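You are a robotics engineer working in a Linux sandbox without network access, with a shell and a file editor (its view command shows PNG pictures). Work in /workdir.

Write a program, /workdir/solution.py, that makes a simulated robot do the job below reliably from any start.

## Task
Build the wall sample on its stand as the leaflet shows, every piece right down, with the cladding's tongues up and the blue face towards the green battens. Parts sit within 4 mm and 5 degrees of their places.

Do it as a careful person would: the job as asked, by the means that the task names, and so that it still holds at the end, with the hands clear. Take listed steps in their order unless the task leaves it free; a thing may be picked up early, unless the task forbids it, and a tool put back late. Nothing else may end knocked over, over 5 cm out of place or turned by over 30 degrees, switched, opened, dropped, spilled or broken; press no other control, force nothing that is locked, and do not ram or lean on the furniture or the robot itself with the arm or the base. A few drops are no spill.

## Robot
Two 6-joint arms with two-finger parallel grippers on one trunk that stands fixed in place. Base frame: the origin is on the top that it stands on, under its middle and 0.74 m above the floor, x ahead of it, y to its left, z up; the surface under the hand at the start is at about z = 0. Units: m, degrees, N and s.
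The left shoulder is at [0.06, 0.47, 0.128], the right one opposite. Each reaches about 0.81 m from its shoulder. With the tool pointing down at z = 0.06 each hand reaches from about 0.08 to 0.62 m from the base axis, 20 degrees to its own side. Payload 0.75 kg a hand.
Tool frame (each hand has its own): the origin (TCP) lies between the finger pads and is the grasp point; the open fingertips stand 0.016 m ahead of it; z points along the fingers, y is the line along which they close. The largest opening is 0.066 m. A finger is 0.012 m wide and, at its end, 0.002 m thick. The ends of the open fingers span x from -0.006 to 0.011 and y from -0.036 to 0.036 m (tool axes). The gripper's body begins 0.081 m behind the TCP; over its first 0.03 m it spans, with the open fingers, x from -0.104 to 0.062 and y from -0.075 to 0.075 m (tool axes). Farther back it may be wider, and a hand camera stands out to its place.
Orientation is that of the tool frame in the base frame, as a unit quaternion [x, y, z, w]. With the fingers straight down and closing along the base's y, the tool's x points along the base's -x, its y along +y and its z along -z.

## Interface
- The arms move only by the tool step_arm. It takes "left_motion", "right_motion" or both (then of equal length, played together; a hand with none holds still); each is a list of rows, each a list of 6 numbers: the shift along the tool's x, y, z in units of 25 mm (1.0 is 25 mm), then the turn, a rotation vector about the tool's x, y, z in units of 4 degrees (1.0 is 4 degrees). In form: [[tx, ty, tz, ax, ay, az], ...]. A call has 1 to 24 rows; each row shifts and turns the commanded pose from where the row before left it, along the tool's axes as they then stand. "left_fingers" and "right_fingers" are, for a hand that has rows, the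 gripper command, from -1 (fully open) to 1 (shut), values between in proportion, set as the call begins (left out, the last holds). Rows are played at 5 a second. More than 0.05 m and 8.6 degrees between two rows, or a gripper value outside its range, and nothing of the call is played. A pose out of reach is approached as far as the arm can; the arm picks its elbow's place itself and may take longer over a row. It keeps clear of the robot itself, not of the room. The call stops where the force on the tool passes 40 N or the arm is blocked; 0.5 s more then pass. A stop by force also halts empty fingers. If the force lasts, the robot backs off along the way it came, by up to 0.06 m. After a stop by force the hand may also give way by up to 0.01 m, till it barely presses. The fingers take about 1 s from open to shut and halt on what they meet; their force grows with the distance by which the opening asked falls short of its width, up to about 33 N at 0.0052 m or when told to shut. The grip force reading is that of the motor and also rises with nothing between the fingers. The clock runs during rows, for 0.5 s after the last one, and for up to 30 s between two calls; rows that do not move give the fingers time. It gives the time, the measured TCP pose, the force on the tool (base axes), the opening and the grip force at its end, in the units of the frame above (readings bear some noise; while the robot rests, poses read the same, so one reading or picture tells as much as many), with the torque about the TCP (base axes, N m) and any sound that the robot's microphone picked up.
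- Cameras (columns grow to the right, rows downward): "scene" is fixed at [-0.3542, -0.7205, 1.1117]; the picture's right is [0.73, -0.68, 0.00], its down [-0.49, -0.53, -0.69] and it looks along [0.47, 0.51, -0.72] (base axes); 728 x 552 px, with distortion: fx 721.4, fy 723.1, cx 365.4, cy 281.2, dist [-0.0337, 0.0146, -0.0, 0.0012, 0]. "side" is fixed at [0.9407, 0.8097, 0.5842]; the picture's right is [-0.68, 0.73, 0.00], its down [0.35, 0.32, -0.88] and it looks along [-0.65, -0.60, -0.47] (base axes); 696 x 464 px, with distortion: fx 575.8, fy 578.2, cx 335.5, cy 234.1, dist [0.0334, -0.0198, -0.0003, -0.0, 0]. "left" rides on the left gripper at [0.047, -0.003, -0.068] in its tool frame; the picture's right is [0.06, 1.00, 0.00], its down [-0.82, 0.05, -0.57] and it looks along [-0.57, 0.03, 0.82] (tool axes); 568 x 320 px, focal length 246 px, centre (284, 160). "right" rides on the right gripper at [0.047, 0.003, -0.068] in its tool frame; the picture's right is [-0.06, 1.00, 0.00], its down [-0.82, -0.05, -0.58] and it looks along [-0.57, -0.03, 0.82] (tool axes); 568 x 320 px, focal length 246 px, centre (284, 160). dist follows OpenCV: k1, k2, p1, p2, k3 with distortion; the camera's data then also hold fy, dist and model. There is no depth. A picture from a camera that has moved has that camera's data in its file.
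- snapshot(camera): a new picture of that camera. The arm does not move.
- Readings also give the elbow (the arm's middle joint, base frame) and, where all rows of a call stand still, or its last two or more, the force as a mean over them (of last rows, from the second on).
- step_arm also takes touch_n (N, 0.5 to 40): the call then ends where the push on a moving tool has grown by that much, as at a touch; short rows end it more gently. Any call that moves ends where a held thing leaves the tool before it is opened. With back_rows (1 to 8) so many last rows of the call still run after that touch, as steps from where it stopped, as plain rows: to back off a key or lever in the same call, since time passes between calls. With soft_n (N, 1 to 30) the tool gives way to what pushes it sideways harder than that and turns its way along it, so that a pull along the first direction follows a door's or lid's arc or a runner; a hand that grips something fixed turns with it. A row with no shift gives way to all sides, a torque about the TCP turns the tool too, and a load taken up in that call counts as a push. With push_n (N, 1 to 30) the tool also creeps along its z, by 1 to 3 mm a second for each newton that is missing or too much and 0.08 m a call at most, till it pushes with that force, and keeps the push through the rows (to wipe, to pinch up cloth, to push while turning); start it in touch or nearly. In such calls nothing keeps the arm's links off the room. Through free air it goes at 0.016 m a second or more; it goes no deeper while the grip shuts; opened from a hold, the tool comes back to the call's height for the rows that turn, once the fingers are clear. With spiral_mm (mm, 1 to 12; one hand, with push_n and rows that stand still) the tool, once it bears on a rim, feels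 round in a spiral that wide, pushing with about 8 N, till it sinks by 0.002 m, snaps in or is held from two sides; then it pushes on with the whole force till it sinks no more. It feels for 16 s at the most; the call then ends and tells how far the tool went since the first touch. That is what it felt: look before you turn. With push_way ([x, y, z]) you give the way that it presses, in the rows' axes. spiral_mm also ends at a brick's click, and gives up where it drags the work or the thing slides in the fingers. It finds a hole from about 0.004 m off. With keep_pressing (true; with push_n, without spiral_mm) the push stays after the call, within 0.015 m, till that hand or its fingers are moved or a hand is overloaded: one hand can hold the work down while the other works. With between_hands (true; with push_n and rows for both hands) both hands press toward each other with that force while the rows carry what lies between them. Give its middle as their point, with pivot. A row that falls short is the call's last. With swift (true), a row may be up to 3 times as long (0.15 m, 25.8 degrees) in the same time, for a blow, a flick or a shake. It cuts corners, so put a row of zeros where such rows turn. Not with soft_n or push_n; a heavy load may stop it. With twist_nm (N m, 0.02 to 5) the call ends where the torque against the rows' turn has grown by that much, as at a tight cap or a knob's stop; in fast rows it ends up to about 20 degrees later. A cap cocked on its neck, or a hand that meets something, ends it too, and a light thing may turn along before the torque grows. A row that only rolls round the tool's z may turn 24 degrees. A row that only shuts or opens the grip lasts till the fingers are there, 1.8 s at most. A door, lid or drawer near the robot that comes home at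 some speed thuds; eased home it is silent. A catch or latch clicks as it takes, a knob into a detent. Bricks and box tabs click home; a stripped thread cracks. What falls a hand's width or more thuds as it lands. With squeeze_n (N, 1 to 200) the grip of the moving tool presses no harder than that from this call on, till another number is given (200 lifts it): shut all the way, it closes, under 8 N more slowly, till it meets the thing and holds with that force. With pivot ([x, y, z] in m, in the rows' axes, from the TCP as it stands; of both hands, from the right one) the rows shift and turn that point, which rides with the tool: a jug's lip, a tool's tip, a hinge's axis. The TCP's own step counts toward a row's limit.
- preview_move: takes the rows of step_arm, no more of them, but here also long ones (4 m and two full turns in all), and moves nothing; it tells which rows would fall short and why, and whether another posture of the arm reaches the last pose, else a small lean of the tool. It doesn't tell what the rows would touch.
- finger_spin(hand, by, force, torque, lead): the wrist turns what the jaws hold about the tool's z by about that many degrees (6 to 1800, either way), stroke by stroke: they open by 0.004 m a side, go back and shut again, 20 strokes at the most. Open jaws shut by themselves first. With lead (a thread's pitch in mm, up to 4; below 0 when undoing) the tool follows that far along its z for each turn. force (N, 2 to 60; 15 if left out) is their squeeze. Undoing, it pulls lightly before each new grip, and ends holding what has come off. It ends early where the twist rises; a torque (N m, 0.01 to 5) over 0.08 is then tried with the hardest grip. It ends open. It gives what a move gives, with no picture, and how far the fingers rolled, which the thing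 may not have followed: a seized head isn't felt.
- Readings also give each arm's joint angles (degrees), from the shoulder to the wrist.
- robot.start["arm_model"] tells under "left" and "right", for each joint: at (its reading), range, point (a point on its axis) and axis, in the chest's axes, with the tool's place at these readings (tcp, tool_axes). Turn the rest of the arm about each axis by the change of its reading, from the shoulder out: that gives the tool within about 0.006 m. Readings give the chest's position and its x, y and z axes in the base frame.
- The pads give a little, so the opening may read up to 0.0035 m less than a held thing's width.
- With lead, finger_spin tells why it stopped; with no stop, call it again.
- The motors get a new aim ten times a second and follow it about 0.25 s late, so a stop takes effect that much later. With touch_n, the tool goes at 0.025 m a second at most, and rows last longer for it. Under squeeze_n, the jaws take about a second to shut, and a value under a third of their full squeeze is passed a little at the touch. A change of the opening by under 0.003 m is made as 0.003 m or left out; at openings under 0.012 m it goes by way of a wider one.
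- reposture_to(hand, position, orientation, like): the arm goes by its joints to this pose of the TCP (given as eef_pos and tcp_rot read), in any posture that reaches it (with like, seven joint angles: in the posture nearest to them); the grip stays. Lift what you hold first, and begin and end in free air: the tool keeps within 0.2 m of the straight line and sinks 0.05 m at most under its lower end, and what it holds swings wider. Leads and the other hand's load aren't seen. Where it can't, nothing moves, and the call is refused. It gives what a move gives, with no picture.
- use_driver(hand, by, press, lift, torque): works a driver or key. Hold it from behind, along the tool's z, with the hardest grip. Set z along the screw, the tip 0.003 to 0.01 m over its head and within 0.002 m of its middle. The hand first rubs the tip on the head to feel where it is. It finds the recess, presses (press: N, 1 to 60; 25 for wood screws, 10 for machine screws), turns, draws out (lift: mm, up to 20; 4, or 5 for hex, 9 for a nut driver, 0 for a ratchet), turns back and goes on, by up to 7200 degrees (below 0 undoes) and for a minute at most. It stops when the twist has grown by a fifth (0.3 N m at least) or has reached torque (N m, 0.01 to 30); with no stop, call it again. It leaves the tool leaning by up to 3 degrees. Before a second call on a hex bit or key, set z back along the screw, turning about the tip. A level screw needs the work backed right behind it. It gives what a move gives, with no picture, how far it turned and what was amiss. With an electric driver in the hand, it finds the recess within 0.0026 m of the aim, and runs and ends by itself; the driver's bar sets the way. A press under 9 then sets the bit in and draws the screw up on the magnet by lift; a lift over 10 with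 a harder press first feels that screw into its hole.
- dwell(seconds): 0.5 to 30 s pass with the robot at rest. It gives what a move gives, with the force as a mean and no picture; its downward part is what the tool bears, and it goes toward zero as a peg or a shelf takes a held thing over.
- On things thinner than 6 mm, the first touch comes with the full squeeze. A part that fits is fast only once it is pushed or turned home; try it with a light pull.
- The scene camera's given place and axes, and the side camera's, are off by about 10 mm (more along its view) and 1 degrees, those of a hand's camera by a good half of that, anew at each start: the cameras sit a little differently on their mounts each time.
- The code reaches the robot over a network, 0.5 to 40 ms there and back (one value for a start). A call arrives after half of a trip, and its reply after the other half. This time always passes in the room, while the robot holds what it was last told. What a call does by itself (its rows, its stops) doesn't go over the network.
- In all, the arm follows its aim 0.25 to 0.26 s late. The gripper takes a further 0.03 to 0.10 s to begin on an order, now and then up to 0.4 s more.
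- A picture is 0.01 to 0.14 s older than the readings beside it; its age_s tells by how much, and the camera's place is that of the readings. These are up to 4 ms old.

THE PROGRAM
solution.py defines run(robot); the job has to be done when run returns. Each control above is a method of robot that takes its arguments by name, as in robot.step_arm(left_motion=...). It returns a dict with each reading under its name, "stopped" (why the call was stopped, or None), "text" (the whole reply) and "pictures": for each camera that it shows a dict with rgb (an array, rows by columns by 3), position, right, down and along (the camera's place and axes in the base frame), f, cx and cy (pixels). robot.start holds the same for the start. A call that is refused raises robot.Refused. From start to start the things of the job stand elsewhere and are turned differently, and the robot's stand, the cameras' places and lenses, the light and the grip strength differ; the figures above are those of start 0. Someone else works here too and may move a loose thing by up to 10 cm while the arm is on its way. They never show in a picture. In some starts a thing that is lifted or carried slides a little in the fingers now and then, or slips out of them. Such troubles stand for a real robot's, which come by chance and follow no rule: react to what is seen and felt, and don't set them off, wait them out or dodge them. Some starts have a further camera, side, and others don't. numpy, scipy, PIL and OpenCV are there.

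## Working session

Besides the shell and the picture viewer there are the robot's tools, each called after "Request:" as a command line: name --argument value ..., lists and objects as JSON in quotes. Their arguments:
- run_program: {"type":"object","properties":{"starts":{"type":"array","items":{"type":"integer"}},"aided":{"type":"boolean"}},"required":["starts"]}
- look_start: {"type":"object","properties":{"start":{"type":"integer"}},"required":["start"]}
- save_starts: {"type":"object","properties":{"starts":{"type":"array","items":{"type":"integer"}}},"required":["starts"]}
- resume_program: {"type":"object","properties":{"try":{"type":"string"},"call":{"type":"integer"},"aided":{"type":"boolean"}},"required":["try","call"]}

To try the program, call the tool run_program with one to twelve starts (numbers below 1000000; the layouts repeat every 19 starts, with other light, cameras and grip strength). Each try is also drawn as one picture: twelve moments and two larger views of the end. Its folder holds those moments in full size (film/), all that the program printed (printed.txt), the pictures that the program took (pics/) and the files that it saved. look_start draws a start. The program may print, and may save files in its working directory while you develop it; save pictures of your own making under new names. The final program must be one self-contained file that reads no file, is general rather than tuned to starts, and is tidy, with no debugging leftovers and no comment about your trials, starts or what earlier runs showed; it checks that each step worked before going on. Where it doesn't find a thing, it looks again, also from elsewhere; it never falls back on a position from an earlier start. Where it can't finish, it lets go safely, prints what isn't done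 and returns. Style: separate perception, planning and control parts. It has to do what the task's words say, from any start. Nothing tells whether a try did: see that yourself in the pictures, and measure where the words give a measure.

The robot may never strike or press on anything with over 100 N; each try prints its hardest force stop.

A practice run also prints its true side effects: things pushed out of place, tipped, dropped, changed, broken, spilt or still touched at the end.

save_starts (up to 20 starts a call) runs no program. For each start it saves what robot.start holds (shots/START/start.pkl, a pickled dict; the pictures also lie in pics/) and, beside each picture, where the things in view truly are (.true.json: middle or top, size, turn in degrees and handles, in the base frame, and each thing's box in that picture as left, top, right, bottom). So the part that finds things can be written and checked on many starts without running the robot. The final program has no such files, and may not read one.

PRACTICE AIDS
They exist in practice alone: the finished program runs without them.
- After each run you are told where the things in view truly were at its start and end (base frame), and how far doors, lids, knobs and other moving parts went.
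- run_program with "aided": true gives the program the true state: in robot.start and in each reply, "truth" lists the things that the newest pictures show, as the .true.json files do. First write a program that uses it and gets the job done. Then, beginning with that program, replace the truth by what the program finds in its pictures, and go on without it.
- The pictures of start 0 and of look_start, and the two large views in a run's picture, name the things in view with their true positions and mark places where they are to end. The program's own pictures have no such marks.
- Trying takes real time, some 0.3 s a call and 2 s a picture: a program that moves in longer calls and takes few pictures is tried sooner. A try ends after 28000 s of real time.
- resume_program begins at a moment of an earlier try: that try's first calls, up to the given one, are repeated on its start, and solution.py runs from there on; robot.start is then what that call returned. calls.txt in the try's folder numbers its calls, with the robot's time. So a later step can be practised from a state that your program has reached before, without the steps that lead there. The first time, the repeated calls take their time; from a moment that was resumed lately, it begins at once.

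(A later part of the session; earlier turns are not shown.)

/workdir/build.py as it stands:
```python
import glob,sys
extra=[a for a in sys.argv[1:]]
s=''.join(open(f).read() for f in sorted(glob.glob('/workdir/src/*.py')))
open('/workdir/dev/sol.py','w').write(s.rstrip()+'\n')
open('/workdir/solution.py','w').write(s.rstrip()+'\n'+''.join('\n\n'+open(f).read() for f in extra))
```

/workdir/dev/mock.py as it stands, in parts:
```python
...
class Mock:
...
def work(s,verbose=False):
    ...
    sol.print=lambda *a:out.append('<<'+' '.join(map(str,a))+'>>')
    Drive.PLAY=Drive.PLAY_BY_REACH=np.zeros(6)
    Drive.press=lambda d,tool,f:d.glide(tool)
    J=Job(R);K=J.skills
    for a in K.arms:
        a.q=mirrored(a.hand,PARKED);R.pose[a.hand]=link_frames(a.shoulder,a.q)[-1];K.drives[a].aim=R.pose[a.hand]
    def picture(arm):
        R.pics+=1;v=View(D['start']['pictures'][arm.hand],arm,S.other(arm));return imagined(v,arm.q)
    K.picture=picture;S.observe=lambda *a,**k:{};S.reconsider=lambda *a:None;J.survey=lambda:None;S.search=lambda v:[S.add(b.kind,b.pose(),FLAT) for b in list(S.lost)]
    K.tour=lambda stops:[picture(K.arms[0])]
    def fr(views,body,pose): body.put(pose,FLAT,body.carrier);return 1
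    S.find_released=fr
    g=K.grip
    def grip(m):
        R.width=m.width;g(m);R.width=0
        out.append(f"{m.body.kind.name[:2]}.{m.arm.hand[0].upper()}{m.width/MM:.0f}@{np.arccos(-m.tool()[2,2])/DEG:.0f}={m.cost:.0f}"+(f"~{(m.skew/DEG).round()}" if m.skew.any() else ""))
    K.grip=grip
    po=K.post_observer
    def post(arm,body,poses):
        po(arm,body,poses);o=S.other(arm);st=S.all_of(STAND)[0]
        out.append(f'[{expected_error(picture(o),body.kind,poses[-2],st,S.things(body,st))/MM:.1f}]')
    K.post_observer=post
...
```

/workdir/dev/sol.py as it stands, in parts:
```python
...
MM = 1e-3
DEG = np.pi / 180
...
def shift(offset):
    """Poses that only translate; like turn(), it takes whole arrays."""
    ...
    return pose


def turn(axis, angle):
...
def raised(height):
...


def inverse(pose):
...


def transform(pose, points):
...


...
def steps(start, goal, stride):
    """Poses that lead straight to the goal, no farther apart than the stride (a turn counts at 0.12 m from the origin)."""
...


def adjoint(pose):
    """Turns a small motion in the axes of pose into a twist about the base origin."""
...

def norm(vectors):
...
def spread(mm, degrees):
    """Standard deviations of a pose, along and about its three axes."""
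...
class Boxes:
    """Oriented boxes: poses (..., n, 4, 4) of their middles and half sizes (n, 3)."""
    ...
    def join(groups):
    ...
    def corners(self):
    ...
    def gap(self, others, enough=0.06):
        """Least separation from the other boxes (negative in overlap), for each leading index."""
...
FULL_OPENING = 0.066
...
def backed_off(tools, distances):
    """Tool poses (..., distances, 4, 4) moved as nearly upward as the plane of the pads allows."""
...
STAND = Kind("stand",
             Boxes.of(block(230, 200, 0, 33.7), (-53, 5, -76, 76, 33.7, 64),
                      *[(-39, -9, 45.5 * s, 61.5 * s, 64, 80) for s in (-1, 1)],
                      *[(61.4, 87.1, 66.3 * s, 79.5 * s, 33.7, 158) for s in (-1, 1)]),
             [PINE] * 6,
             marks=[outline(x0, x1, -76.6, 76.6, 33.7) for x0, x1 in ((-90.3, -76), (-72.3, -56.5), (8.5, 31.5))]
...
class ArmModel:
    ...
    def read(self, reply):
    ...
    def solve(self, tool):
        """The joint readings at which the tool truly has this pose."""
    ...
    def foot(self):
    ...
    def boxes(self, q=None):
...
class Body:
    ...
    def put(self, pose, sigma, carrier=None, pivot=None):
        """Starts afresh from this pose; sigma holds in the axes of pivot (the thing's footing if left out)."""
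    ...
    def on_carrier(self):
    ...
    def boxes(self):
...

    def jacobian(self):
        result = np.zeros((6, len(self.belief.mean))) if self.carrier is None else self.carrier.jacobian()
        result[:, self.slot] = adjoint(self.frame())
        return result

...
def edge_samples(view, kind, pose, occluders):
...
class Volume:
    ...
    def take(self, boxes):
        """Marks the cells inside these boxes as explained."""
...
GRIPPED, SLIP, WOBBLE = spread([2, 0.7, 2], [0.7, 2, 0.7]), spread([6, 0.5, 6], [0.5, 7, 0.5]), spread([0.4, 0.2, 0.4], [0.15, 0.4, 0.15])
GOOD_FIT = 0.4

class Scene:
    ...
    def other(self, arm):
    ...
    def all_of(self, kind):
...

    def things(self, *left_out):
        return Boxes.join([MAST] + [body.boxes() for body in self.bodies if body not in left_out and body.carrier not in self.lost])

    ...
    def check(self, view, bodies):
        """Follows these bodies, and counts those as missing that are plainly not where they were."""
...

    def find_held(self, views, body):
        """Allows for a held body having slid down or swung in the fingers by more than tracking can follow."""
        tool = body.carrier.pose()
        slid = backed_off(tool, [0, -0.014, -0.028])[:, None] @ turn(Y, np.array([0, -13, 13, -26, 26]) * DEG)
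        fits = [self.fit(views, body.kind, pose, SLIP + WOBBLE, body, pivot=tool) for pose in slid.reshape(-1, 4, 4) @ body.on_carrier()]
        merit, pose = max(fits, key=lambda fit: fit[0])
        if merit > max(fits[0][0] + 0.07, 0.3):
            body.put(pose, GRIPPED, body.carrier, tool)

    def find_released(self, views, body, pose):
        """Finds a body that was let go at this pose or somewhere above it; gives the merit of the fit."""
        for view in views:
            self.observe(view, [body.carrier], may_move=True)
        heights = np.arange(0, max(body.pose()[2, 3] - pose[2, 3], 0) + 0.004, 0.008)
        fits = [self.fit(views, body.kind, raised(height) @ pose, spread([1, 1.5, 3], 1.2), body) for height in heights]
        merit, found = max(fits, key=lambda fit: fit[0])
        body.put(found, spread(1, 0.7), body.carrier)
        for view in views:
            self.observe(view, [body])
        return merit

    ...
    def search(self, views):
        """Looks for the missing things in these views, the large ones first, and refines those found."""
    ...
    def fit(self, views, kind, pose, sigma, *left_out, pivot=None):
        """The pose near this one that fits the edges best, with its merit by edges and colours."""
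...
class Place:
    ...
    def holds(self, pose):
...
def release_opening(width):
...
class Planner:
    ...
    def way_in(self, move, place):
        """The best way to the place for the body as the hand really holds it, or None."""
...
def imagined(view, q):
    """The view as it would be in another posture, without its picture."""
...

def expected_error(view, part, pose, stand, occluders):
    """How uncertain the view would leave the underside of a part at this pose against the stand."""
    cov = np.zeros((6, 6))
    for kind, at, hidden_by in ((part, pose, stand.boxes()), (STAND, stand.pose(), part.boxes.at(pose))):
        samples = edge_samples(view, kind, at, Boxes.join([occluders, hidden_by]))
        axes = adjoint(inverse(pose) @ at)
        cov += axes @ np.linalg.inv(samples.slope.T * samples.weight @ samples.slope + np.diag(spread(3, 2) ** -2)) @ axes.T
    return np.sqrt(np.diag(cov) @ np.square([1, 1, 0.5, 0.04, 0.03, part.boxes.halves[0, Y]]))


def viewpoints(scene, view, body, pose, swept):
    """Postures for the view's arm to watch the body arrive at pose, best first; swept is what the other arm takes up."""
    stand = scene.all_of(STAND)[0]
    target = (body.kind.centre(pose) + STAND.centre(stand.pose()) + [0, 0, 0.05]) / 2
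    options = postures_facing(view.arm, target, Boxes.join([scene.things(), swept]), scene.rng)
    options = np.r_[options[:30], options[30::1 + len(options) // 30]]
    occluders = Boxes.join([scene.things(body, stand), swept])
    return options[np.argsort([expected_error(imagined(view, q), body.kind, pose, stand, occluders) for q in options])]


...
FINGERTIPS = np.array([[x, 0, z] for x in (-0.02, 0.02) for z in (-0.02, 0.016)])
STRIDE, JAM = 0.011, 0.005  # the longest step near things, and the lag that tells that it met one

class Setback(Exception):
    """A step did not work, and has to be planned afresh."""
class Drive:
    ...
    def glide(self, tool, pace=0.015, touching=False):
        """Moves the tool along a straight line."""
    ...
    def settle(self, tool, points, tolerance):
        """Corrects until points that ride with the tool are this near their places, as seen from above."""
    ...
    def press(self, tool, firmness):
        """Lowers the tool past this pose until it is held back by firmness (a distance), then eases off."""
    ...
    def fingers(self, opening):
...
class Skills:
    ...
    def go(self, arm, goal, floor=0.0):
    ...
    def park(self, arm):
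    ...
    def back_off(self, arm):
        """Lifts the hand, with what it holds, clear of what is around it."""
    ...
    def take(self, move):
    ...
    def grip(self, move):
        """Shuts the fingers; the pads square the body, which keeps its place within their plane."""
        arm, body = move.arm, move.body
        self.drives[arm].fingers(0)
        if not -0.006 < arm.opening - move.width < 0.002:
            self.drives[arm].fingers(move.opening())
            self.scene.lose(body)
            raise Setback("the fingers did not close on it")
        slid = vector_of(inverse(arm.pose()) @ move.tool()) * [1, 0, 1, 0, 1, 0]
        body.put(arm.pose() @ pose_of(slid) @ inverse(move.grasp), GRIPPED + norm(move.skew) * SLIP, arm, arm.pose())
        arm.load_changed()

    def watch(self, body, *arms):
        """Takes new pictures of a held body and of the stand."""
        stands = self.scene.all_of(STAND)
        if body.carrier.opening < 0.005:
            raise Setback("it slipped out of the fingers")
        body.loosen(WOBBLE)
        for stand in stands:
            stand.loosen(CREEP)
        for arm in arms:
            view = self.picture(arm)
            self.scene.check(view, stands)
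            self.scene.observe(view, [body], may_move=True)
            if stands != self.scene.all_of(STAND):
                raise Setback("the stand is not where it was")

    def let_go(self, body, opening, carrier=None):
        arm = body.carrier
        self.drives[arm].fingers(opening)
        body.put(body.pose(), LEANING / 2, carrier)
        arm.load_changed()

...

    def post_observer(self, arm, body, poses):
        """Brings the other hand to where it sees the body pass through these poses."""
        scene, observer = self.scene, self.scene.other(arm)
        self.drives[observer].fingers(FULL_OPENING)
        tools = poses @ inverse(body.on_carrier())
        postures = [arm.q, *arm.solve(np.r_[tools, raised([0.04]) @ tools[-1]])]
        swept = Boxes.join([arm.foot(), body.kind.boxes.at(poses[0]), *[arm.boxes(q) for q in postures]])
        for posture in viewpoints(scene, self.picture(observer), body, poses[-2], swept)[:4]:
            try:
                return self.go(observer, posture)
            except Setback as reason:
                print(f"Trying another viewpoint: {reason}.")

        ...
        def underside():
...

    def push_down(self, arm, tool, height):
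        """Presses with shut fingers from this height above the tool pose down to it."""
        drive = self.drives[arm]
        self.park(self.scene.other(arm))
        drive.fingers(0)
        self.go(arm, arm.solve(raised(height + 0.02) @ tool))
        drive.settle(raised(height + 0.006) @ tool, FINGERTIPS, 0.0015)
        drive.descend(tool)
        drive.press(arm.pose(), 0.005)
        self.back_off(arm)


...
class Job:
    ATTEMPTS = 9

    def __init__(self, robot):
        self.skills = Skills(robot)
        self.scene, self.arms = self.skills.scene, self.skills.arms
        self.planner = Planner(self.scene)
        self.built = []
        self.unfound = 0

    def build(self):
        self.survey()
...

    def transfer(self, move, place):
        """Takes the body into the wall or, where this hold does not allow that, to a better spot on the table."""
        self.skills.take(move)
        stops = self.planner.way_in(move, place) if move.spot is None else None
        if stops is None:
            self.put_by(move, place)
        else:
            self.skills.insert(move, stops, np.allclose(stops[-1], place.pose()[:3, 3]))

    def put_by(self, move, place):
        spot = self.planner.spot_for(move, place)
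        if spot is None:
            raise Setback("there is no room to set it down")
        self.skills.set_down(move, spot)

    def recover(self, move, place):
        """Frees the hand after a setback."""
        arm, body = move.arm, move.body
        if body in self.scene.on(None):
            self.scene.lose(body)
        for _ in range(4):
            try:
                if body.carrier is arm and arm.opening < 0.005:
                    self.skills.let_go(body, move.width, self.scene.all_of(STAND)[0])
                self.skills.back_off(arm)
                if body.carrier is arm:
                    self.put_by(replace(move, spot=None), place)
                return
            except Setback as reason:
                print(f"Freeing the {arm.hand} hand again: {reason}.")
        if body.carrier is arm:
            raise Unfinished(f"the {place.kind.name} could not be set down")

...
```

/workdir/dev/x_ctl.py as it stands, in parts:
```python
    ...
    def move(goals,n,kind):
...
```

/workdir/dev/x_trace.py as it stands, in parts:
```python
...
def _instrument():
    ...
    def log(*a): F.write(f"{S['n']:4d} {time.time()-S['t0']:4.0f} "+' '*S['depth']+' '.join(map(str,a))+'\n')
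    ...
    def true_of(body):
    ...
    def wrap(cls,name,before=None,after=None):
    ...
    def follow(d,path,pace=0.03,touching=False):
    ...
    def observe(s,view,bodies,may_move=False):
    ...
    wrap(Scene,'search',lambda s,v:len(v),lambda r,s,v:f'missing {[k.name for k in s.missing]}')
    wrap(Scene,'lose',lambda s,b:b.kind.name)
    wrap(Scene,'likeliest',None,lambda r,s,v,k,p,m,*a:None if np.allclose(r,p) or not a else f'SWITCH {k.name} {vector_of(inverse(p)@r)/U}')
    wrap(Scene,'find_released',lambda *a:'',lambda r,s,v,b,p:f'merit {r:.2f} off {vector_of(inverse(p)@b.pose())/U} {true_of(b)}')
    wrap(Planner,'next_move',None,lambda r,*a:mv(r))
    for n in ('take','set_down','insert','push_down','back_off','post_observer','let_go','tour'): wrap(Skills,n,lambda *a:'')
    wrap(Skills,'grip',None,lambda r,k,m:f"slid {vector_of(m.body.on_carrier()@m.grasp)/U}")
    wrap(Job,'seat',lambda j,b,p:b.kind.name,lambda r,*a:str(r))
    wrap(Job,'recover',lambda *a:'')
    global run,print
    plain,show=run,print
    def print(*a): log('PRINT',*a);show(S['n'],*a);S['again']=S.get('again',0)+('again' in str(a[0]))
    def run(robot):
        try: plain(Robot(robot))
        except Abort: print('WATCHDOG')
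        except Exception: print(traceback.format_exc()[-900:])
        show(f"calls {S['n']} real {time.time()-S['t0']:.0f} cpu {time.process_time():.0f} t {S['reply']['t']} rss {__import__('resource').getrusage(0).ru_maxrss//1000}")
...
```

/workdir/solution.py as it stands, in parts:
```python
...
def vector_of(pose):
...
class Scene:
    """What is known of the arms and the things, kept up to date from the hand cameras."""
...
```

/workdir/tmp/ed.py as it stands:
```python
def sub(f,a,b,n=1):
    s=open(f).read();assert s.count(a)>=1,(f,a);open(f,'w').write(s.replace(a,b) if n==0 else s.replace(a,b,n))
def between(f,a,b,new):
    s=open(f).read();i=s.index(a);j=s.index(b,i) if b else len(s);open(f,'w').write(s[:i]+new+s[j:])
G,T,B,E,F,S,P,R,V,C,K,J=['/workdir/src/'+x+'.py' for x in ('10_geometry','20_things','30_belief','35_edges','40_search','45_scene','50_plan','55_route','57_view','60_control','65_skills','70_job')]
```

View /workdir/tmp/a.png

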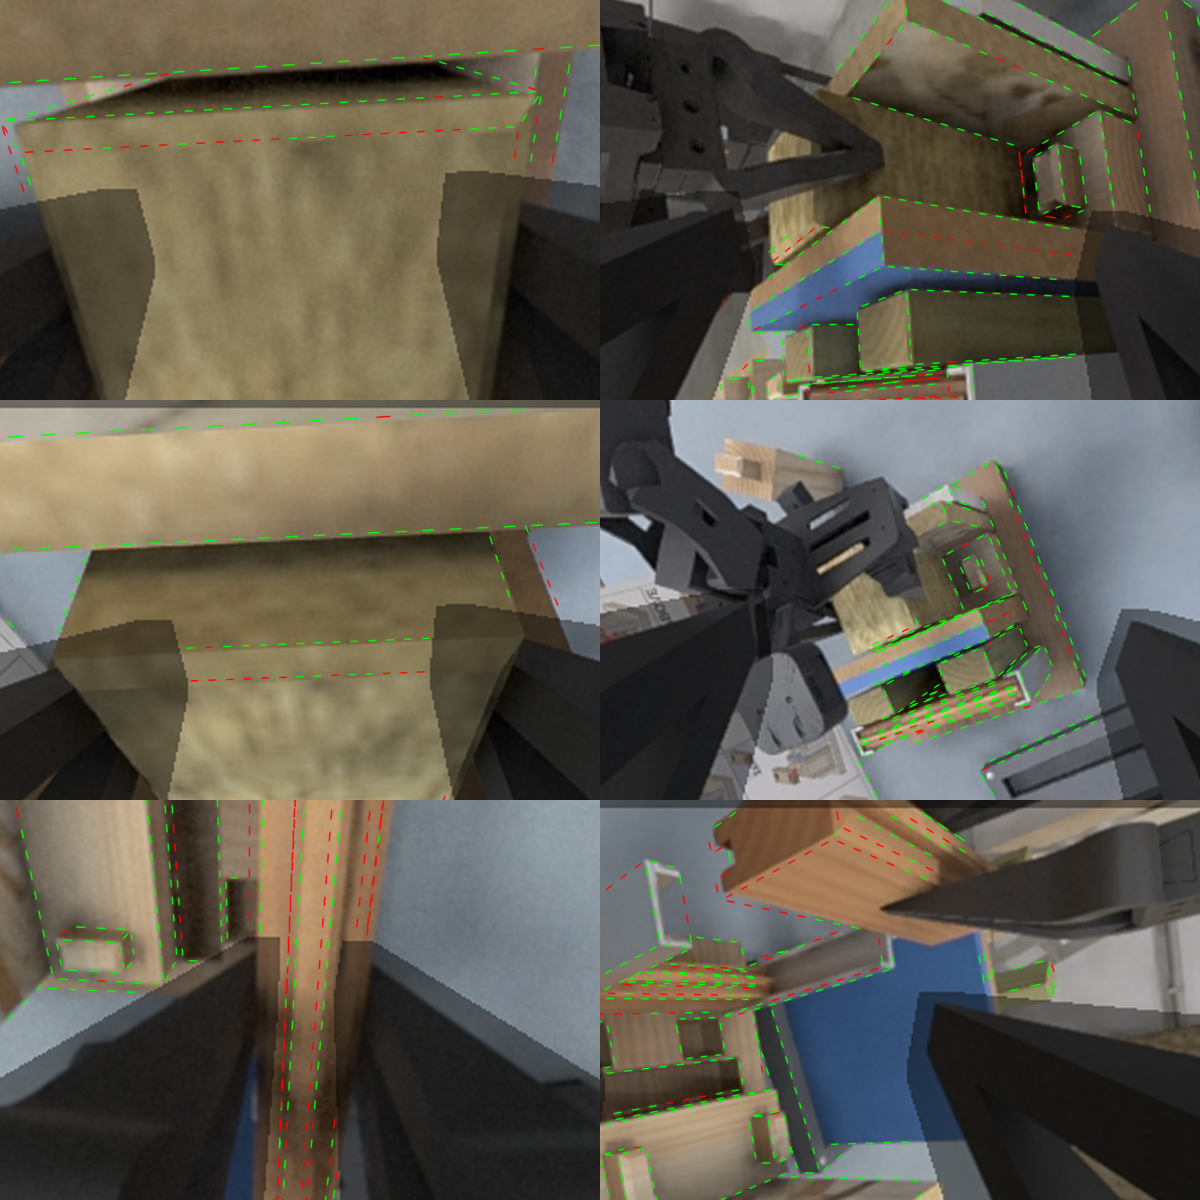

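```bash
cd /workdir; cat > tmp/e3.py <<'E'
import sys;sys.path[:0]=['/workdir/tmp']
from ed import *
between(S,'    def find_held(','    def find_released(','''    def find_held(self, views, body):
        """Allows for a held body having slid down or swung in the fingers by more than tracking can follow."""
        tool, things = body.carrier.pose(), self.things(body)
        merit, _ = self.fit(views, body.kind, body.pose(), SLIP + WOBBLE, body, pivot=tool)
        if merit > SURE_FIT:
            return
        room, rivals = min(body.boxes().gap(things), 0) - 0.004, []
        for slid in backed_off(tool, [0, -0.014, -0.028]):
            for swing in np.array([0, -13, 13, -26, 26]) * DEG:
                rival, pose = self.fit(views, body.kind, slid @ turn(Y, swing) @ body.on_carrier(), SLIP + WOBBLE, body, pivot=tool)
                if body.kind.boxes.at(pose).gap(things) > room:
                    rivals.append((rival - 0.1 * abs(swing), pose))
        rival, pose = max(rivals, key=lambda fit: fit[0], default=(0, None))
        if rival > max(merit + 0.07, 0.28):
            body.put(pose, GRIPPED, body.carrier, tool)

''')
sub(S,'GOOD_FIT = 0.4','GOOD_FIT, SURE_FIT = 0.4, 0.58')
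sub(S,'''        merit, found = max(fits, key=lambda fit: fit[0])
        body.put(found, spread(1, 0.7)''','''        merit, found = max([*fits, self.fit(views, body.kind, body.pose(), spread([1, 3, 3], 3), body)], key=lambda fit: fit[0])
        body.put(found, spread(1, 0.7)''')

between(V,'def expected_error','def viewpoints','''def expected_error(view, body, pose, stand, occluders):
    """How uncertain the view would leave the underside of a held body at this pose against the stand."""
    kind, pads = body.kind, adjoint(inverse(body.on_carrier()))
    cov = np.zeros((6, 6))
    for shape, at, hidden_by, prior in ((kind, pose, stand.boxes(), pads * (SLIP / 2 + WOBBLE) ** 2 @ pads.T),
                                        (STAND, stand.pose(), kind.boxes.at(pose), np.diag(spread(1.5, 1) ** 2))):
        samples = edge_samples(view, shape, at, Boxes.join([occluders, hidden_by]))
        axes = adjoint(inverse(pose) @ at)
        cov += axes @ np.linalg.inv(samples.slope.T * samples.weight @ samples.slope + np.linalg.inv(prior)) @ axes.T
    return np.sqrt(np.diag(cov) @ np.square([1, 1, 0.5, 0.04, 0.03, kind.boxes.halves[0, Y]]))


''')
sub(V,'expected_error(imagined(view, q), body.kind, pose','expected_error(imagined(view, q), body, pose')

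sub(K,'''        if not -0.006 < arm.opening - move.width < 0.002:''','''        if not -0.006 < arm.opening - move.width < 0.002 + 0.045 * norm(move.skew):''')
between(K,'        for arm in arms:\n            view = self.picture(arm)','    def let_go','''        views = [self.picture(arm) for arm in arms]
        for view in views:
            self.scene.check(view, stands)
            if stands != self.scene.all_of(STAND):
                raise Setback("the stand is not where it was")
        if body.carrier in arms:
            self.scene.find_held(views, body)
        for view in views:
            self.scene.observe(view, [body], may_move=True)

''')
between(K,'    def post_observer','    def push_down','''    def post_observer(self, body, way):
        """Brings the other hand to where it sees the body go in."""
        scene, arm = self.scene, body.carrier
        observer, stand = scene.other(arm), scene.all_of(STAND)[0].pose()
        self.drives[observer].fingers(FULL_OPENING)
        poses = stand @ np.r_[raised([0.04]) @ way.stops[0], way.poses()]
        postures = [arm.q, *arm.solve(poses @ inverse(body.on_carrier()))]
        swept = Boxes.join([arm.foot(), body.kind.boxes.at(poses[1]), *[arm.boxes(q) for q in postures]])
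        for posture in viewpoints(scene, self.picture(observer), body, stand @ way.stops[-1], swept)[:4]:
            try:
                return self.go(observer, posture)
            except Setback as reason:
                print(f"Trying another viewpoint: {reason}.")

    def aim(self, body, pose):
        """The tool pose that gives a held body this pose in the stand's axes."""
        return self.scene.all_of(STAND)[0].pose() @ pose @ inverse(body.on_carrier())

    def line_up(self, body, pose):
        arm, drive = body.carrier, self.drives[body.carrier]
        for _ in range(4):
            drive.settle(self.aim(body, pose), body.underside(), 0.0008)
            self.watch(body, arm, self.scene.other(arm))
            if norm(drive.miss(self.aim(body, pose), body.underside()) * [1, 1, 0.3]).max() < 0.0011:
                break

    def advance(self, body, poses, stride):
        """Leads a held body from the first of these poses through the others; tells whether it got there.

        The tool's way is fixed at the start: to follow the stand with a part that is in it would drag it along.
        """
        arm, drive, held = body.carrier, self.drives[body.carrier], body.on_carrier()
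        tools = [self.aim(body, pose) for a, b in zip(poses, poses[1:]) for pose in steps(a, b, stride)]
        for count, tool in enumerate(tools, 1):
            drive.glide(tool, touching=True)
            if count % 2 == 0 or count == len(tools):
                self.watch(body, self.scene.other(arm))
            if drive.miss(tool @ held @ inverse(body.on_carrier()), body.underside())[:, Z].max() > JAM:
                return False
        return True

    def insert(self, body, way, aside):
        """Leads a held body along the way, entering this far aside of it; tells whether it got to the end."""
        arm, observer = body.carrier, self.scene.other(body.carrier)
        self.park(observer)
        self.go(arm, arm.solve(self.aim(body, way.stops[0])))
        self.post_observer(body, way)
        self.watch(body, arm, observer)
        self.drives[arm].glide(self.aim(body, way.stops[0]))
        legs = [*zip(way.stops[1:], way.stops[2:]), shift(aside) @ np.r_[way.stops[-1:], way.entry]]
        for poses, stride in zip(legs, [STRIDE] * (len(legs) - 1) + [SHORT_STRIDE]):
            self.line_up(body, poses[0])
            if not self.advance(body, poses, stride):
                return False
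        here = self.scene.on_stand(body)
        below = shift([*here[:2, 3], way.end[Z, 3]]) if here[Z, 3] > way.end[Z, 3] + 0.004 else here
        return self.advance(body, [here, below], STRIDE)

    def release(self, move, pose):
        """Lets go of a body in the stand, after pressing it home if it has come down to this pose."""
        arm, body = move.arm, move.body
        proud = self.scene.on_stand(body)[Z, 3] - pose[Z, 3]
        if proud < JAM:
            self.drives[arm].press(raised(-proud) @ arm.pose(), 0.003)
            self.watch(body, self.scene.other(arm))
        self.let_go(body, release_opening(move.width), self.scene.all_of(STAND)[0])
        self.back_off(arm)

''')
sub(C,"STRIDE, JAM = 0.011, 0.005  # the longest step near things, and the lag that tells that it met one","STRIDE, SHORT_STRIDE = 0.011, 0.007  # the longest steps near things and into a slot\nJAM = 0.005  # the lag that tells that a step met something")
sub(B,'''    def jacobian(self):
        result = np.zeros((6, len(self.belief.mean))) if''','''    def underside(self):
        """The four lower corners, in the carrier's axes."""
        return transform(self.on_carrier(), self.kind.boxes.corners()[0, ::2])

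    def jacobian(self):
        result = np.zeros((6, len(self.belief.mean))) if''')
sub(S,'''    def things(self''','''    def on_stand(self, body):
        """The body's pose in the stand's axes."""
        return inverse(self.all_of(STAND)[0].pose()) @ body.pose()

    def things(self''')

between(J,'    def transfer(','    def put_by','''    def transfer(self, move, place):
        """Takes the body into the wall or, where this hold does not allow that, to a better spot on the table."""
        body = move.body
        self.skills.take(move)
        for miss in self.MISSES:
            way = self.planner.way_in(move, place) if move.spot is None else None
            if way is None:
                return self.put_by(move, place)
            closing = inverse(body.on_carrier())[:3, 1] * [1, 1, 0]
            doubtful = closing if place.tipped else np.cross([0, 0, 1], closing)
            if self.skills.insert(body, way, miss * doubtful) or place.holds(self.scene.on_stand(body)):
                return self.skills.release(move, place.pose())
            self.skills.watch(body, *self.arms)
            self.skills.back_off(move.arm)
        raise Setback("it does not go in")

''')
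sub(J,"    ATTEMPTS = 9\n","    ATTEMPTS = 9\n    MISSES = np.array([0, 0, 1.5, -1.5]) * MM  # tried in turn where a part does not go in\n")
sub(J,'''                if body.carrier is arm and arm.opening < 0.005:
                    self.skills.let_go(body, move.width, self.scene.all_of(STAND)[0])
''','''                stand = next(iter(self.scene.all_of(STAND)), None)
                if body.carrier is arm and (arm.opening < 0.005 or stand and place.holds(self.scene.on_stand(body))):
                    self.skills.let_go(body, release_opening(move.width), stand)
''')
E
python3 tmp/e3.py; python3 build.py dev/x_trace.py; python3 - <<'E'
import re
s=open('/workdir/dev/mock.py').read()
s=s.replace("def post(arm,body,poses):\n        po(arm,body,poses);o=S.other(arm);","def post(body,way):\n        po(body,way);o=S.other(body.carrier);")
s=s.replace("out.append(f'[{expected_error(picture(o),body.kind,poses[-2],st,S.things(body,st))/MM:.1f}]')","out.append(f'[{expected_error(picture(o),body,st.pose()@way.stops[-1],st,S.things(body,st))/MM:.1f}{\"/|\\\\\"[1+int(np.sign(way.stops[-1][2,1]))]}{way.end[2,3]/MM:.0f}]')" if 0 else "out.append('[%.1f%s%.0f]'%(expected_error(picture(o),body,st.pose()@way.stops[-1],st,S.things(body,st))/MM,'-|+'[1+int(np.sign(way.stops[-1][2,1]))],way.end[2,3]/MM))")
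s=s.replace("S.reconsider=lambda *a:None;","S.reconsider=S.find_held=lambda *a:None;")
open('/workdir/dev/mock.py','w').write(s)
E
timeout 570 python3 dev/mock.py 0 1 14 11 15 3
```

```text
0: (gap 60/8/11) pl.L12@7=8 [0.9+12] st.L15@11=1 [0.9-12] cl.L19@30=23 [0.8+104] cl.L19@30=19 [0.9+108] cl.R19@7=13 cl.L19@30=5 [0.9+114] ba.L38@14=2 [1.1|12] ba.L38@135=14 ba.L38@14=3 [1.3|12] fi.L22@14=2 [1.0+12] in.R60@21=11 in.L60@7=5 [1.0|64] st.L30@30=3 [2.0|64] st.R30@45=5 [2.0|64] to.R58@30=6 [1.0|184] calls 458 rows 2940 pics 248 77s
1: pl.L12@7=57 pl.L12@21=57 pl.R12@45=5 [0.9-12] st.L15@21=56 st.R15@60=8 [1.2+12] cl.R19@0=17 [1.0+80] cl.R19@0=12 [1.0+74] cl.R19@45=16 cl.R19@7=4 [0.9+114] ba.L38@21=3 [0.8|12] ba.L25@0=21~[ 0. 13.] ba.L38@45=8 [0.9|12] fi.L22@21=56 fi.R22@60=23 fi.R22@14=4 [0.9+12] in.R60@14=2 [1.5|64] st.R16@30=2 [0.9|64] st.R45@7=12 st.R16@45=6 [1.5|64] to.R58@7=4 [0.9|184] calls 572 rows 3681 pics 282 117s
14: pl.L12@1=19 pl.L12@45=8 [0.9-12] st.L15@45=6 [1.0-12] cl.R19@30=7 [0.9+34] cl.R19@14=4 [1.1+74] cl.R19@46=8~[ -0. -21.] [1.0+114] ba.L38@0=3 [1.3|12] ba.L38@44=8~[ 0. 21.] [1.2|12] fi.L22@14=2 [0.9+12] in.R58@30=13 (gap 12/12/60) in.L60@7=5 [1.0|64] st.L30@30=4 [1.1|64] st.R58@7=8 st.L30@21=2 [1.5|64] to.R58@45=9 [0.9|184] calls 488 rows 3249 pics 255 70s
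11: pl.L12@0=3 [0.9-12] st.L15@30=16 st.R15@0=3 [1.3-12] cl.R19@14=3 [1.0-34] cl.R19@7=2 [0.8-74] cl.R19@0=8~[ 0. 30.] [1.0-114] ba.L25@21=20 ba.R25@21=13 [0.9|22] ba.L38@30=5 [1.0|12] fi.L22@30=15 fi.R22@14=3 [1.0-12] in.R60@14=3 [1.1|64] st.L16@45=6 [1.6|64] st.R16@30=3 [1.2|64] to.R58@14=5 [1.3|184] calls 486 rows 3339 pics 254 75s
15: (gap 60/12/13) pl.L12@4=7 [0.9+12] st.L15@10=1 [1.2+12] cl.L19@21=4 [1.0-34] cl.R19@21=9 cl.L19@14=2 [0.8+74] cl.R19@0=8 cl.L19@0=1 [1.0+114] ba.L38@0=1 [1.0|12] ba.L38@0=1 [0.8|12] fi.L22@7=1 [1.4+12] in.R60@45=8 [1.5|64] st.L16@60=6 [1.1|64] st.R16@45=6 [1.2|64] to.R58@0=14~[ -0. -13.] to.L58@7=2 [1.3|184] calls 469 rows 3189 pics 255 75s
3: pl.L12@7=1 [0.8-12] st.L15@7=2 [1.1-12] cl.R19@14=3 [1.1-34] (gap 31/11/11) cl.R19@7=2 [0.9-74] cl.R19@30=5 [1.1+114] ba.L38@14=3 [0.9|12] ba.L38@124=9 [1.1|12] fi.L22@0=4 [0.8-12] in.R58@21=9 in.L60@21=3 [1.1|64] st.R16@30=6 [1.2|64] st.R16@45=5 [1.0|64] to.R58@7=12 to.L58@7=5 [0.8|184] calls 459 rows 3068 pics 249 63s
```

```bash
cd /workdir; python3 - <<'E'
import sys;sys.path[:0]=['/workdir/tmp']
from ed import *
f='/workdir/dev/x_trace.py'
sub(f,"    wrap(Job,'recover'","""    wrap(Skills,'advance',lambda k,b,p,s:f"{b.kind.name[:6]} {(p[0][:3,3]/MM)}->{p[-1][:3,3]/MM} roll{p[0][2,1]/DEG:.0f}",lambda r,k,b,*a:f"{'ok' if r else 'JAM'} at {vector_of(k.scene.on_stand(b))/U} {true_of(b)}")
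    wrap(Skills,'release',lambda *a:'')
    fh=Scene.find_held
    def find_held(s,views,body):
        p=body.pose();fh(s,views,body)
        if not np.allclose(p,body.pose()): log('HELD switch',vector_of(inverse(p)@body.pose())/U,true_of(body))
    Scene.find_held=find_held
    wrap(Job,'recover'""")
E
python3 build.py dev/x_trace.py; python3 -c "
import ast;ast.parse(open('/workdir/solution.py').read())"; python3 -m pyflakes solution.py 2>&1 | head
```

```text
python3.13: No module named pyflakes
```

Request:
run_program --starts '[19,20,33,36,47,42]' --aided true

```text
start 19: the program ran to its end; ended at 1527 s after 1067 calls; force stops 0; side effects: none; picture: runs/019_start19/film.png
truly, at the start (base frame, m): sample stand middle [0.201, 0.095, 0.079], turned 174.0 degrees; plasterboard piece middle [0.285, 0.37, 0.066], turned -90.0 degrees; strand board piece middle [0.285, 0.42, 0.085], turned -90.0 degrees; fibre board piece middle [0.285, 0.31, 0.092], turned -90.0 degrees; treated batten middle [0.218, 0.622, 0.013], turned -132.0 degrees; tenoned stud middle [0.357, -0.105, 0.074], turned 32.0 degrees; treated batten middle [0.333, 0.554, 0.079], turned 23.0 degrees; tenoned stud middle [0.425, -0.188, 0.074], turned -4.0 degrees; insulation block middle [0.566, -0.269, 0.06], turned 7.0 degrees; top plate middle [0.206, -0.324, 0.015], turned -170.0 degrees; cladding board middle [0.219, -0.143, 0.023], turned -2.0 degrees; cladding board middle [0.438, 0.11, 0.023], turned 78.0 degrees; cladding board middle [0.431, -0.017, 0.023], turned -79.0 degrees
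truly, at the end (base frame, m): sample stand middle [0.201, 0.095, 0.079], turned 174.0 degrees; plasterboard piece middle [0.284, 0.087, 0.072], turned -6.0 degrees; strand board piece middle [0.265, 0.089, 0.091], turned 174.0 degrees; fibre board piece middle [0.182, 0.097, 0.098], turned 174.0 degrees; treated batten middle [0.15, 0.055, 0.091], turned -6.0 degrees; tenoned stud middle [0.231, 0.146, 0.138], turned -6.0 degrees; treated batten middle [0.158, 0.145, 0.091], turned 175.0 degrees; tenoned stud middle [0.22, 0.04, 0.138], turned -6.0 degrees; insulation block middle [0.225, 0.094, 0.124], turned -6.0 degrees; top plate middle [0.225, 0.093, 0.199], turned -6.0 degrees; cladding board middle [0.127, 0.103, 0.097], turned -6.0 degrees; cladding board middle [0.128, 0.103, 0.057], turned -6.0 degrees; cladding board middle [0.127, 0.102, 0.137], turned -6.0 degrees
131 Trying the strand board again: it is not where it was.
333 Trying the cladding board again: it is not where it was.
1064 The wall sample is built.
calls 1067 real 2644 cpu 267 t 1527.2 rss 337

start 20: the program ran to its end; ended at 1814 s after 1187 calls; force stops 0; side effects: none; picture: runs/019_start20/film.png
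truly, at the start (base frame, m): sample stand middle [0.208, -0.045, 0.079], turned 87.0 degrees; plasterboard piece middle [0.285, 0.17, 0.066], turned -90.0 degrees; strand board piece middle [0.285, 0.23, 0.085], turned -90.0 degrees; fibre board piece middle [0.285, 0.11, 0.092], turned -90.0 degrees; treated batten middle [0.105, 0.263, 0.019], turned -5.0 degrees; tenoned stud middle [0.388, -0.015, 0.074], turned -126.0 degrees; treated batten middle [0.314, 0.434, 0.079], turned -127.0 degrees; tenoned stud middle [0.448, -0.207, 0.074], turned -57.0 degrees; insulation block middle [0.484, -0.487, 0.06], turned 119.0 degrees; top plate middle [0.331, -0.417, 0.015], turned 171.0 degrees; cladding board middle [0.141, -0.233, 0.023], turned 88.0 degrees; cladding board middle [0.32, -0.229, 0.023], turned -107.0 degrees; cladding board middle [0.215, -0.467, 0.023], turned 177.0 degrees; leaflet middle [0.641, -0.088, 0.133], turned -89.0 degrees
truly, at the end (base frame, m): sample stand middle [0.209, -0.045, 0.079], turned 87.0 degrees; plasterboard piece middle [0.204, -0.127, 0.072], turned -93.0 degrees; strand board piece middle [0.204, -0.109, 0.091], turned 86.0 degrees; fibre board piece middle [0.21, -0.024, 0.098], turned 87.0 degrees; treated batten middle [0.167, 0.006, 0.091], turned -93.0 degrees; tenoned stud middle [0.154, -0.065, 0.138], turned -94.0 degrees; treated batten middle [0.257, 0.0, 0.091], turned -93.0 degrees; tenoned stud middle [0.26, -0.072, 0.138], turned -93.0 degrees; insulation block middle [0.208, -0.068, 0.124], turned -94.0 degrees; top plate middle [0.207, -0.068, 0.199], turned -93.0 degrees; cladding board middle [0.213, 0.03, 0.097], turned 87.0 degrees; cladding board middle [0.213, 0.03, 0.057], turned -94.0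 degrees; cladding board middle [0.213, 0.029, 0.137], turned -93.0 degrees
106 Trying the plasterboard again: the left arm stopped: stopped in row 10 (left hand): the held thing left the tool; the commanded pose is now the measured one.
411 Trying the cladding board again: the right arm does not reach.
1184 The wall sample is built.
calls 1187 real 3011 cpu 291 t 1814.1 rss 331

start 33: the program ran to its end; ended at 1541 s after 1093 calls; force stops 0; side effects: none; picture: runs/019_start33/film.png
truly, at the start (base frame, m): sample stand middle [0.189, 0.074, 0.079], turned -4.0 degrees; plasterboard piece middle [0.285, 0.27, 0.066], turned -90.0 degrees; strand board piece middle [0.285, 0.33, 0.085], turned -90.0 degrees; fibre board piece middle [0.285, 0.21, 0.092], turned -90.0 degrees; treated batten middle [0.007, 0.339, 0.079], turned 120.0 degrees; tenoned stud middle [0.362, -0.043, 0.074], turned -171.0 degrees; treated batten middle [0.33, 0.395, 0.085], turned -90.0 degrees; tenoned stud middle [0.506, -0.365, 0.074], turned -99.0 degrees; insulation block middle [0.465, -0.175, 0.06], turned 1.0 degrees; top plate middle [0.29, -0.461, 0.015], turned -129.0 degrees; cladding board middle [0.234, -0.121, 0.023], turned -72.0 degrees; cladding board middle [0.322, -0.286, 0.023], turned -167.0 degrees; cladding board middle [0.025, -0.207, 0.023], turned 5.0 degrees; leaflet middle [0.641, 0.089, 0.133], turned -88.0 degrees
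truly, at the end (base frame, m): sample stand middle [0.189, 0.074, 0.079], turned -4.0 degrees; plasterboard piece middle [0.107, 0.08, 0.072], turned 176.0 degrees; strand board piece middle [0.125, 0.078, 0.091], turned 176.0 degrees; fibre board piece middle [0.21, 0.073, 0.098], turned -4.0 degrees; treated batten middle [0.24, 0.116, 0.091], turned -4.0 degrees; tenoned stud middle [0.162, 0.022, 0.138], turned 176.0 degrees; treated batten middle [0.234, 0.026, 0.091], turned 176.0 degrees; tenoned stud middle [0.169, 0.129, 0.138], turned 176.0 degrees; insulation block middle [0.164, 0.075, 0.124], turned 176.0 degrees; top plate middle [0.165, 0.076, 0.199], turned 176.0 degrees; cladding board middle [0.264, 0.069, 0.097], turned 176.0 degrees; cladding board middle [0.264, 0.07, 0.057], turned -4.0 degrees; cladding board middle [0.264, 0.069, 0.137], turned -4.0 degrees
1090 The wall sample is built.
calls 1093 real 2546 cpu 231 t 1540.9 rss 337

start 36: the program ran to its end; ended at 1590 s after 1064 calls; force stops 0; side effects: none; picture: runs/019_start36/film.png
truly, at the start (base frame, m): sample stand middle [0.328, 0.149, 0.079], turned -157.0 degrees; plasterboard piece middle [0.285, 0.37, 0.066], turned -90.0 degrees; strand board piece middle [0.285, 0.42, 0.085], turned -90.0 degrees; fibre board piece middle [0.285, 0.31, 0.092], turned -90.0 degrees; treated batten middle [0.307, 0.624, 0.079], turned 68.0 degrees; tenoned stud middle [0.375, -0.063, 0.074], turned 83.0 degrees; treated batten middle [0.485, 0.522, 0.079], turned 19.0 degrees; tenoned stud middle [0.086, -0.168, 0.074], turned 111.0 degrees; insulation block middle [0.371, -0.275, 0.06], turned -47.0 degrees; top plate middle [0.192, -0.293, 0.015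], turned 135.0 degrees; cladding board middle [0.501, -0.153, 0.023], turned 180.0 degrees; cladding board middle [0.154, -0.077, 0.023], turned -68.0 degrees; cladding board middle [0.341, -0.163, 0.023], turned -72.0 degrees; leaflet middle [0.648, 0.089, 0.133], turned -86.0 degrees
truly, at the end (base frame, m): sample stand middle [0.328, 0.149, 0.079], turned -157.0 degrees; plasterboard piece middle [0.404, 0.181, 0.072], turned -157.0 degrees; strand board piece middle [0.388, 0.174, 0.091], turned 23.0 degrees; fibre board piece middle [0.31, 0.141, 0.098], turned -157.0 degrees; treated batten middle [0.267, 0.172, 0.091], turned -156.0 degrees; tenoned stud middle [0.329, 0.208, 0.138], turned -157.0 degrees; treated batten middle [0.302, 0.089, 0.091], turned 22.0 degrees; tenoned stud middle [0.371, 0.109, 0.138], turned 24.0 degrees; insulation block middle [0.349, 0.159, 0.124], turned 23.0 degrees; top plate middle [0.35, 0.158, 0.199], turned 23.0 degrees; cladding board middle [0.259, 0.119, 0.097], turned 23.0 degrees; cladding board middle [0.26, 0.119, 0.057], turned 23.0 degrees; cladding board middle [0.26, 0.12, 0.137], turned 23.0 degrees
125 Trying the strand board again: it is not where it was.
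968 Trying the top plate again: it is not where it was.
1062 The wall sample is built.
calls 1064 real 2677 cpu 261 t 1589.9 rss 331

start 47: the program ran to its end; ended at 1444 s after 1030 calls; force stops 0; side effects: none; picture: runs/019_start47/film.png
truly, at the start (base frame, m): sample stand middle [0.253, 0.017, 0.079], turned -81.0 degrees; plasterboard piece middle [0.285, 0.27, 0.066], turned -90.0 degrees; strand board piece middle [0.285, 0.33, 0.085], turned -90.0 degrees; fibre board piece middle [0.285, 0.21, 0.092], turned -90.0 degrees; treated batten middle [0.301, 0.528, 0.079], turned -13.0 degrees; tenoned stud middle [0.491, 0.044, 0.074], turned 16.0 degrees; treated batten middle [0.51, 0.223, 0.079], turned -79.0 degrees; tenoned stud middle [0.143, -0.295, 0.074], turned 121.0 degrees; insulation block middle [0.359, -0.45, 0.06], turned -32.0 degrees; top plate middle [0.445, -0.196, 0.015], turned -66.0 degrees; cladding board middle [0.249, -0.16, 0.023], turned -104.0 degrees; cladding board middle [0.435, -0.316, 0.023], turned 81.0 degrees; cladding board middle [0.213, -0.488, 0.023], turned -14.0 degrees; leaflet middle [0.662, 0.029, 0.133], turned -90.0 degrees
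truly, at the end (base frame, m): sample stand middle [0.253, 0.017, 0.079], turned -81.0 degrees; plasterboard piece middle [0.24, 0.098, 0.072], turned -81.0 degrees; strand board piece middle [0.243, 0.08, 0.091], turned 99.0 degrees; fibre board piece middle [0.256, -0.003, 0.098], turned -81.0 degrees; treated batten middle [0.305, -0.023, 0.091], turned -81.0 degrees; tenoned stud middle [0.197, 0.032, 0.138], turned -81.0 degrees; treated batten middle [0.216, -0.037, 0.091], turned -81.0 degrees; tenoned stud middle [0.302, 0.049, 0.138], turned -81.0 degrees; insulation block middle [0.25, 0.037, 0.124], turned 99.0 degrees; top plate middle [0.249, 0.041, 0.199], turned 99.0 degrees; cladding board middle [0.264, -0.057, 0.097], turned -81.0 degrees; cladding board middle [0.265, -0.057, 0.057], turned 99.0 degrees; cladding board middle [0.265, -0.057, 0.137], turned -81.0 degrees
1028 The wall sample is built.
calls 1030 real 2418 cpu 218 t 1443.7 rss 332

start 42: the program ran to its end; ended at 1345 s after 928 calls; force stops 0; side effects: none; picture: runs/019_start42/film.png
truly, at the start (base frame, m): sample stand middle [0.233, -0.078, 0.079], turned -105.0 degrees; plasterboard piece middle [0.285, 0.17, 0.066], turned -90.0 degrees; strand board piece middle [0.285, 0.23, 0.085], turned -90.0 degrees; fibre board piece middle [0.285, 0.11, 0.092], turned -90.0 degrees; treated batten middle [0.24, 0.295, 0.085], turned -90.0 degrees; tenoned stud middle [0.492, -0.184, 0.074], turned -62.0 degrees; treated batten middle [0.508, 0.227, 0.079], turned 56.0 degrees; tenoned stud middle [0.507, -0.349, 0.074], turned -66.0 degrees; insulation block middle [0.124, -0.274, 0.06], turned -116.0 degrees; top plate middle [0.219, -0.528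, 0.015], turned -10.0 degrees; cladding board middle [0.349, -0.279, 0.023], turned -82.0 degrees; cladding board middle [0.348, -0.456, 0.023], turned -16.0 degrees; cladding board middle [0.322, -0.338, 0.023], turned -92.0 degrees; leaflet middle [0.662, -0.063, 0.133], turned -91.0 degrees
truly, at the end (base frame, m): sample stand middle [0.234, -0.078, 0.079], turned -105.0 degrees; plasterboard piece middle [0.255, 0.002, 0.072], turned -105.0 degrees; strand board piece middle [0.251, -0.016, 0.091], turned 75.0 degrees; fibre board piece middle [0.229, -0.097, 0.098], turned -105.0 degrees; treated batten middle [0.265, -0.136, 0.091], turned -105.0 degrees; tenoned stud middle [0.291, -0.069, 0.138], turned -105.0 degrees; treated batten middle [0.178, -0.112, 0.091], turned -105.0 degrees; tenoned stud middle [0.188, -0.041, 0.138], turned 75.0 degrees; insulation block middle [0.239, -0.056, 0.124], turned -105.0 degrees; top plate middle [0.239, -0.056, 0.199], turned 75.0 degrees; cladding board middle [0.214, -0.15, 0.057], turned 75.0 degrees; cladding board middle [0.214, -0.15, 0.097], turned -105.0 degrees; cladding board middle [0.214, -0.15, 0.137], turned -105.0 degrees
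926 The wall sample is built.
calls 928 real 2358 cpu 208 t 1344.9 rss 337
```

```bash
cd /workdir; cp -r src tmp/src_019; cat > tmp/sum.py <<'E'
import sys,re,glob
for f in sorted(glob.glob(f'runs/{sys.argv[1]}*/trace.txt')):
    out=[]
    for l in open(f):
        w=l.split()
        if len(w)<3 or not w[0].isdigit(): continue
        t=' '.join(w[2:])
        if w[2]=='next_move': out.append('| '+(w[4][:5] if len(w)>5 else 'NONE')+('>' if 'spot' in l else ''))
        elif w[2]=='advance' and 'JAM' in l: out.append(f"JAM{w[0]}"+re.search(r'at (\[.*?\])',t).group(1).replace(' ',',').replace('[,','['))
        elif w[2]=='descend' and 'JAM' in l: out.append(f'dJAM{w[0]}')
        elif w[2]=='push_down': out.append(f'PUSH{w[0]}')
        elif w[2]=='HELD': out.append(f'h{w[0]}')
        elif w[2]=='seat' and w[-1]=='False': out.append(f'UNSEATED{w[0]}')
        elif w[2]=='lose': out.append(f'lose{w[0]}:{w[3][:5]}')
        elif w[2]=='PRINT': out.append(f'<{w[0]} {t.split(": ")[-1][:38] if "left the tool" not in t else "OUT"}>')
    print(f.split('/')[1],' '.join(out))
E
python3 tmp/sum.py 019
```

```text
019_start19 | plast | stran <131 it is not where it was.> lose131:stran | stran | cladd | cladd | cladd> <333 it is not where it was.> lose333:cladd | cladd> | cladd | batte | batte> h509 | batte | fibre | insul> | insul PUSH749 PUSH761 UNSEATED775 | insul | stud | stud | top <1064 PRINT The wall sample is built.>
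019_start20 | plast> | plast> <106 OUT> lose109:plast UNSEATED109 | plast> | plast | stran> | stran | cladd | cladd <411 the right arm does not reach.> | cladd | cladd> | cladd h550 | batte | batte> | batte JAM726[46.9,44.8,31.8,-0.,-1.2,0.2] h728 | fibre> | fibre> | fibre | insul | stud | stud> | stud | top <1184 PRINT The wall sample is built.>
019_start33 | plast> | plast JAM137[-83.2,-1.5,31.6,-1.3,0.1,-0.3] JAM169[-83.6,-0.8,31.5,-0.7,0.1,-0.6] JAM200[-83.1,-0.3,29.8,-1.5,-0.2,0.1] | stran JAM308[-63.7,-1.,31.5,-1.3,-0.2,0.1] | cladd | cladd | cladd | batte | batte h644 JAM647[49.1,37.7,33.6,-1.2,-0.4,-0.2] | fibre | insul> h763 | insul | stud | stud> | stud | top <1090 PRINT The wall sample is built.>
019_start36 | plast | stran <125 it is not where it was.> lose125:stran | stran | cladd | cladd> | cladd | cladd JAM412[74.3,-0.5,149.1,-0.6,0.1,0.,] JAM437[74.9,0.8,154.6,-0.4,0.5,0.2] | batte | batte | fibre | insul> | insul | stud | stud> | stud | top> | top <968 it is not where it was.> lose968:top | top> | top <1062 PRINT The wall sample is built.>
019_start42 | plast | stran | cladd | cladd | cladd | batte | batte JAM471[47.5,44.9,31.9,0.2,-0.3,-0.3] JAM499[48.,44.9,32.5,0.5,0.,-0.2] | fibre> | fibre | insul | stud | stud | top <926 PRINT The wall sample is built.>
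019_start47 | plast | stran | cladd | cladd | cladd> | cladd | batte | batte JAM487[49.1,45.3,17.6,0.3,0.3,-0.1] | fibre | insul> | insul PUSH658 PUSH671 UNSEATED682 | insul | stud | stud> | stud | top> | top <1028 PRINT The wall sample is built.>
```

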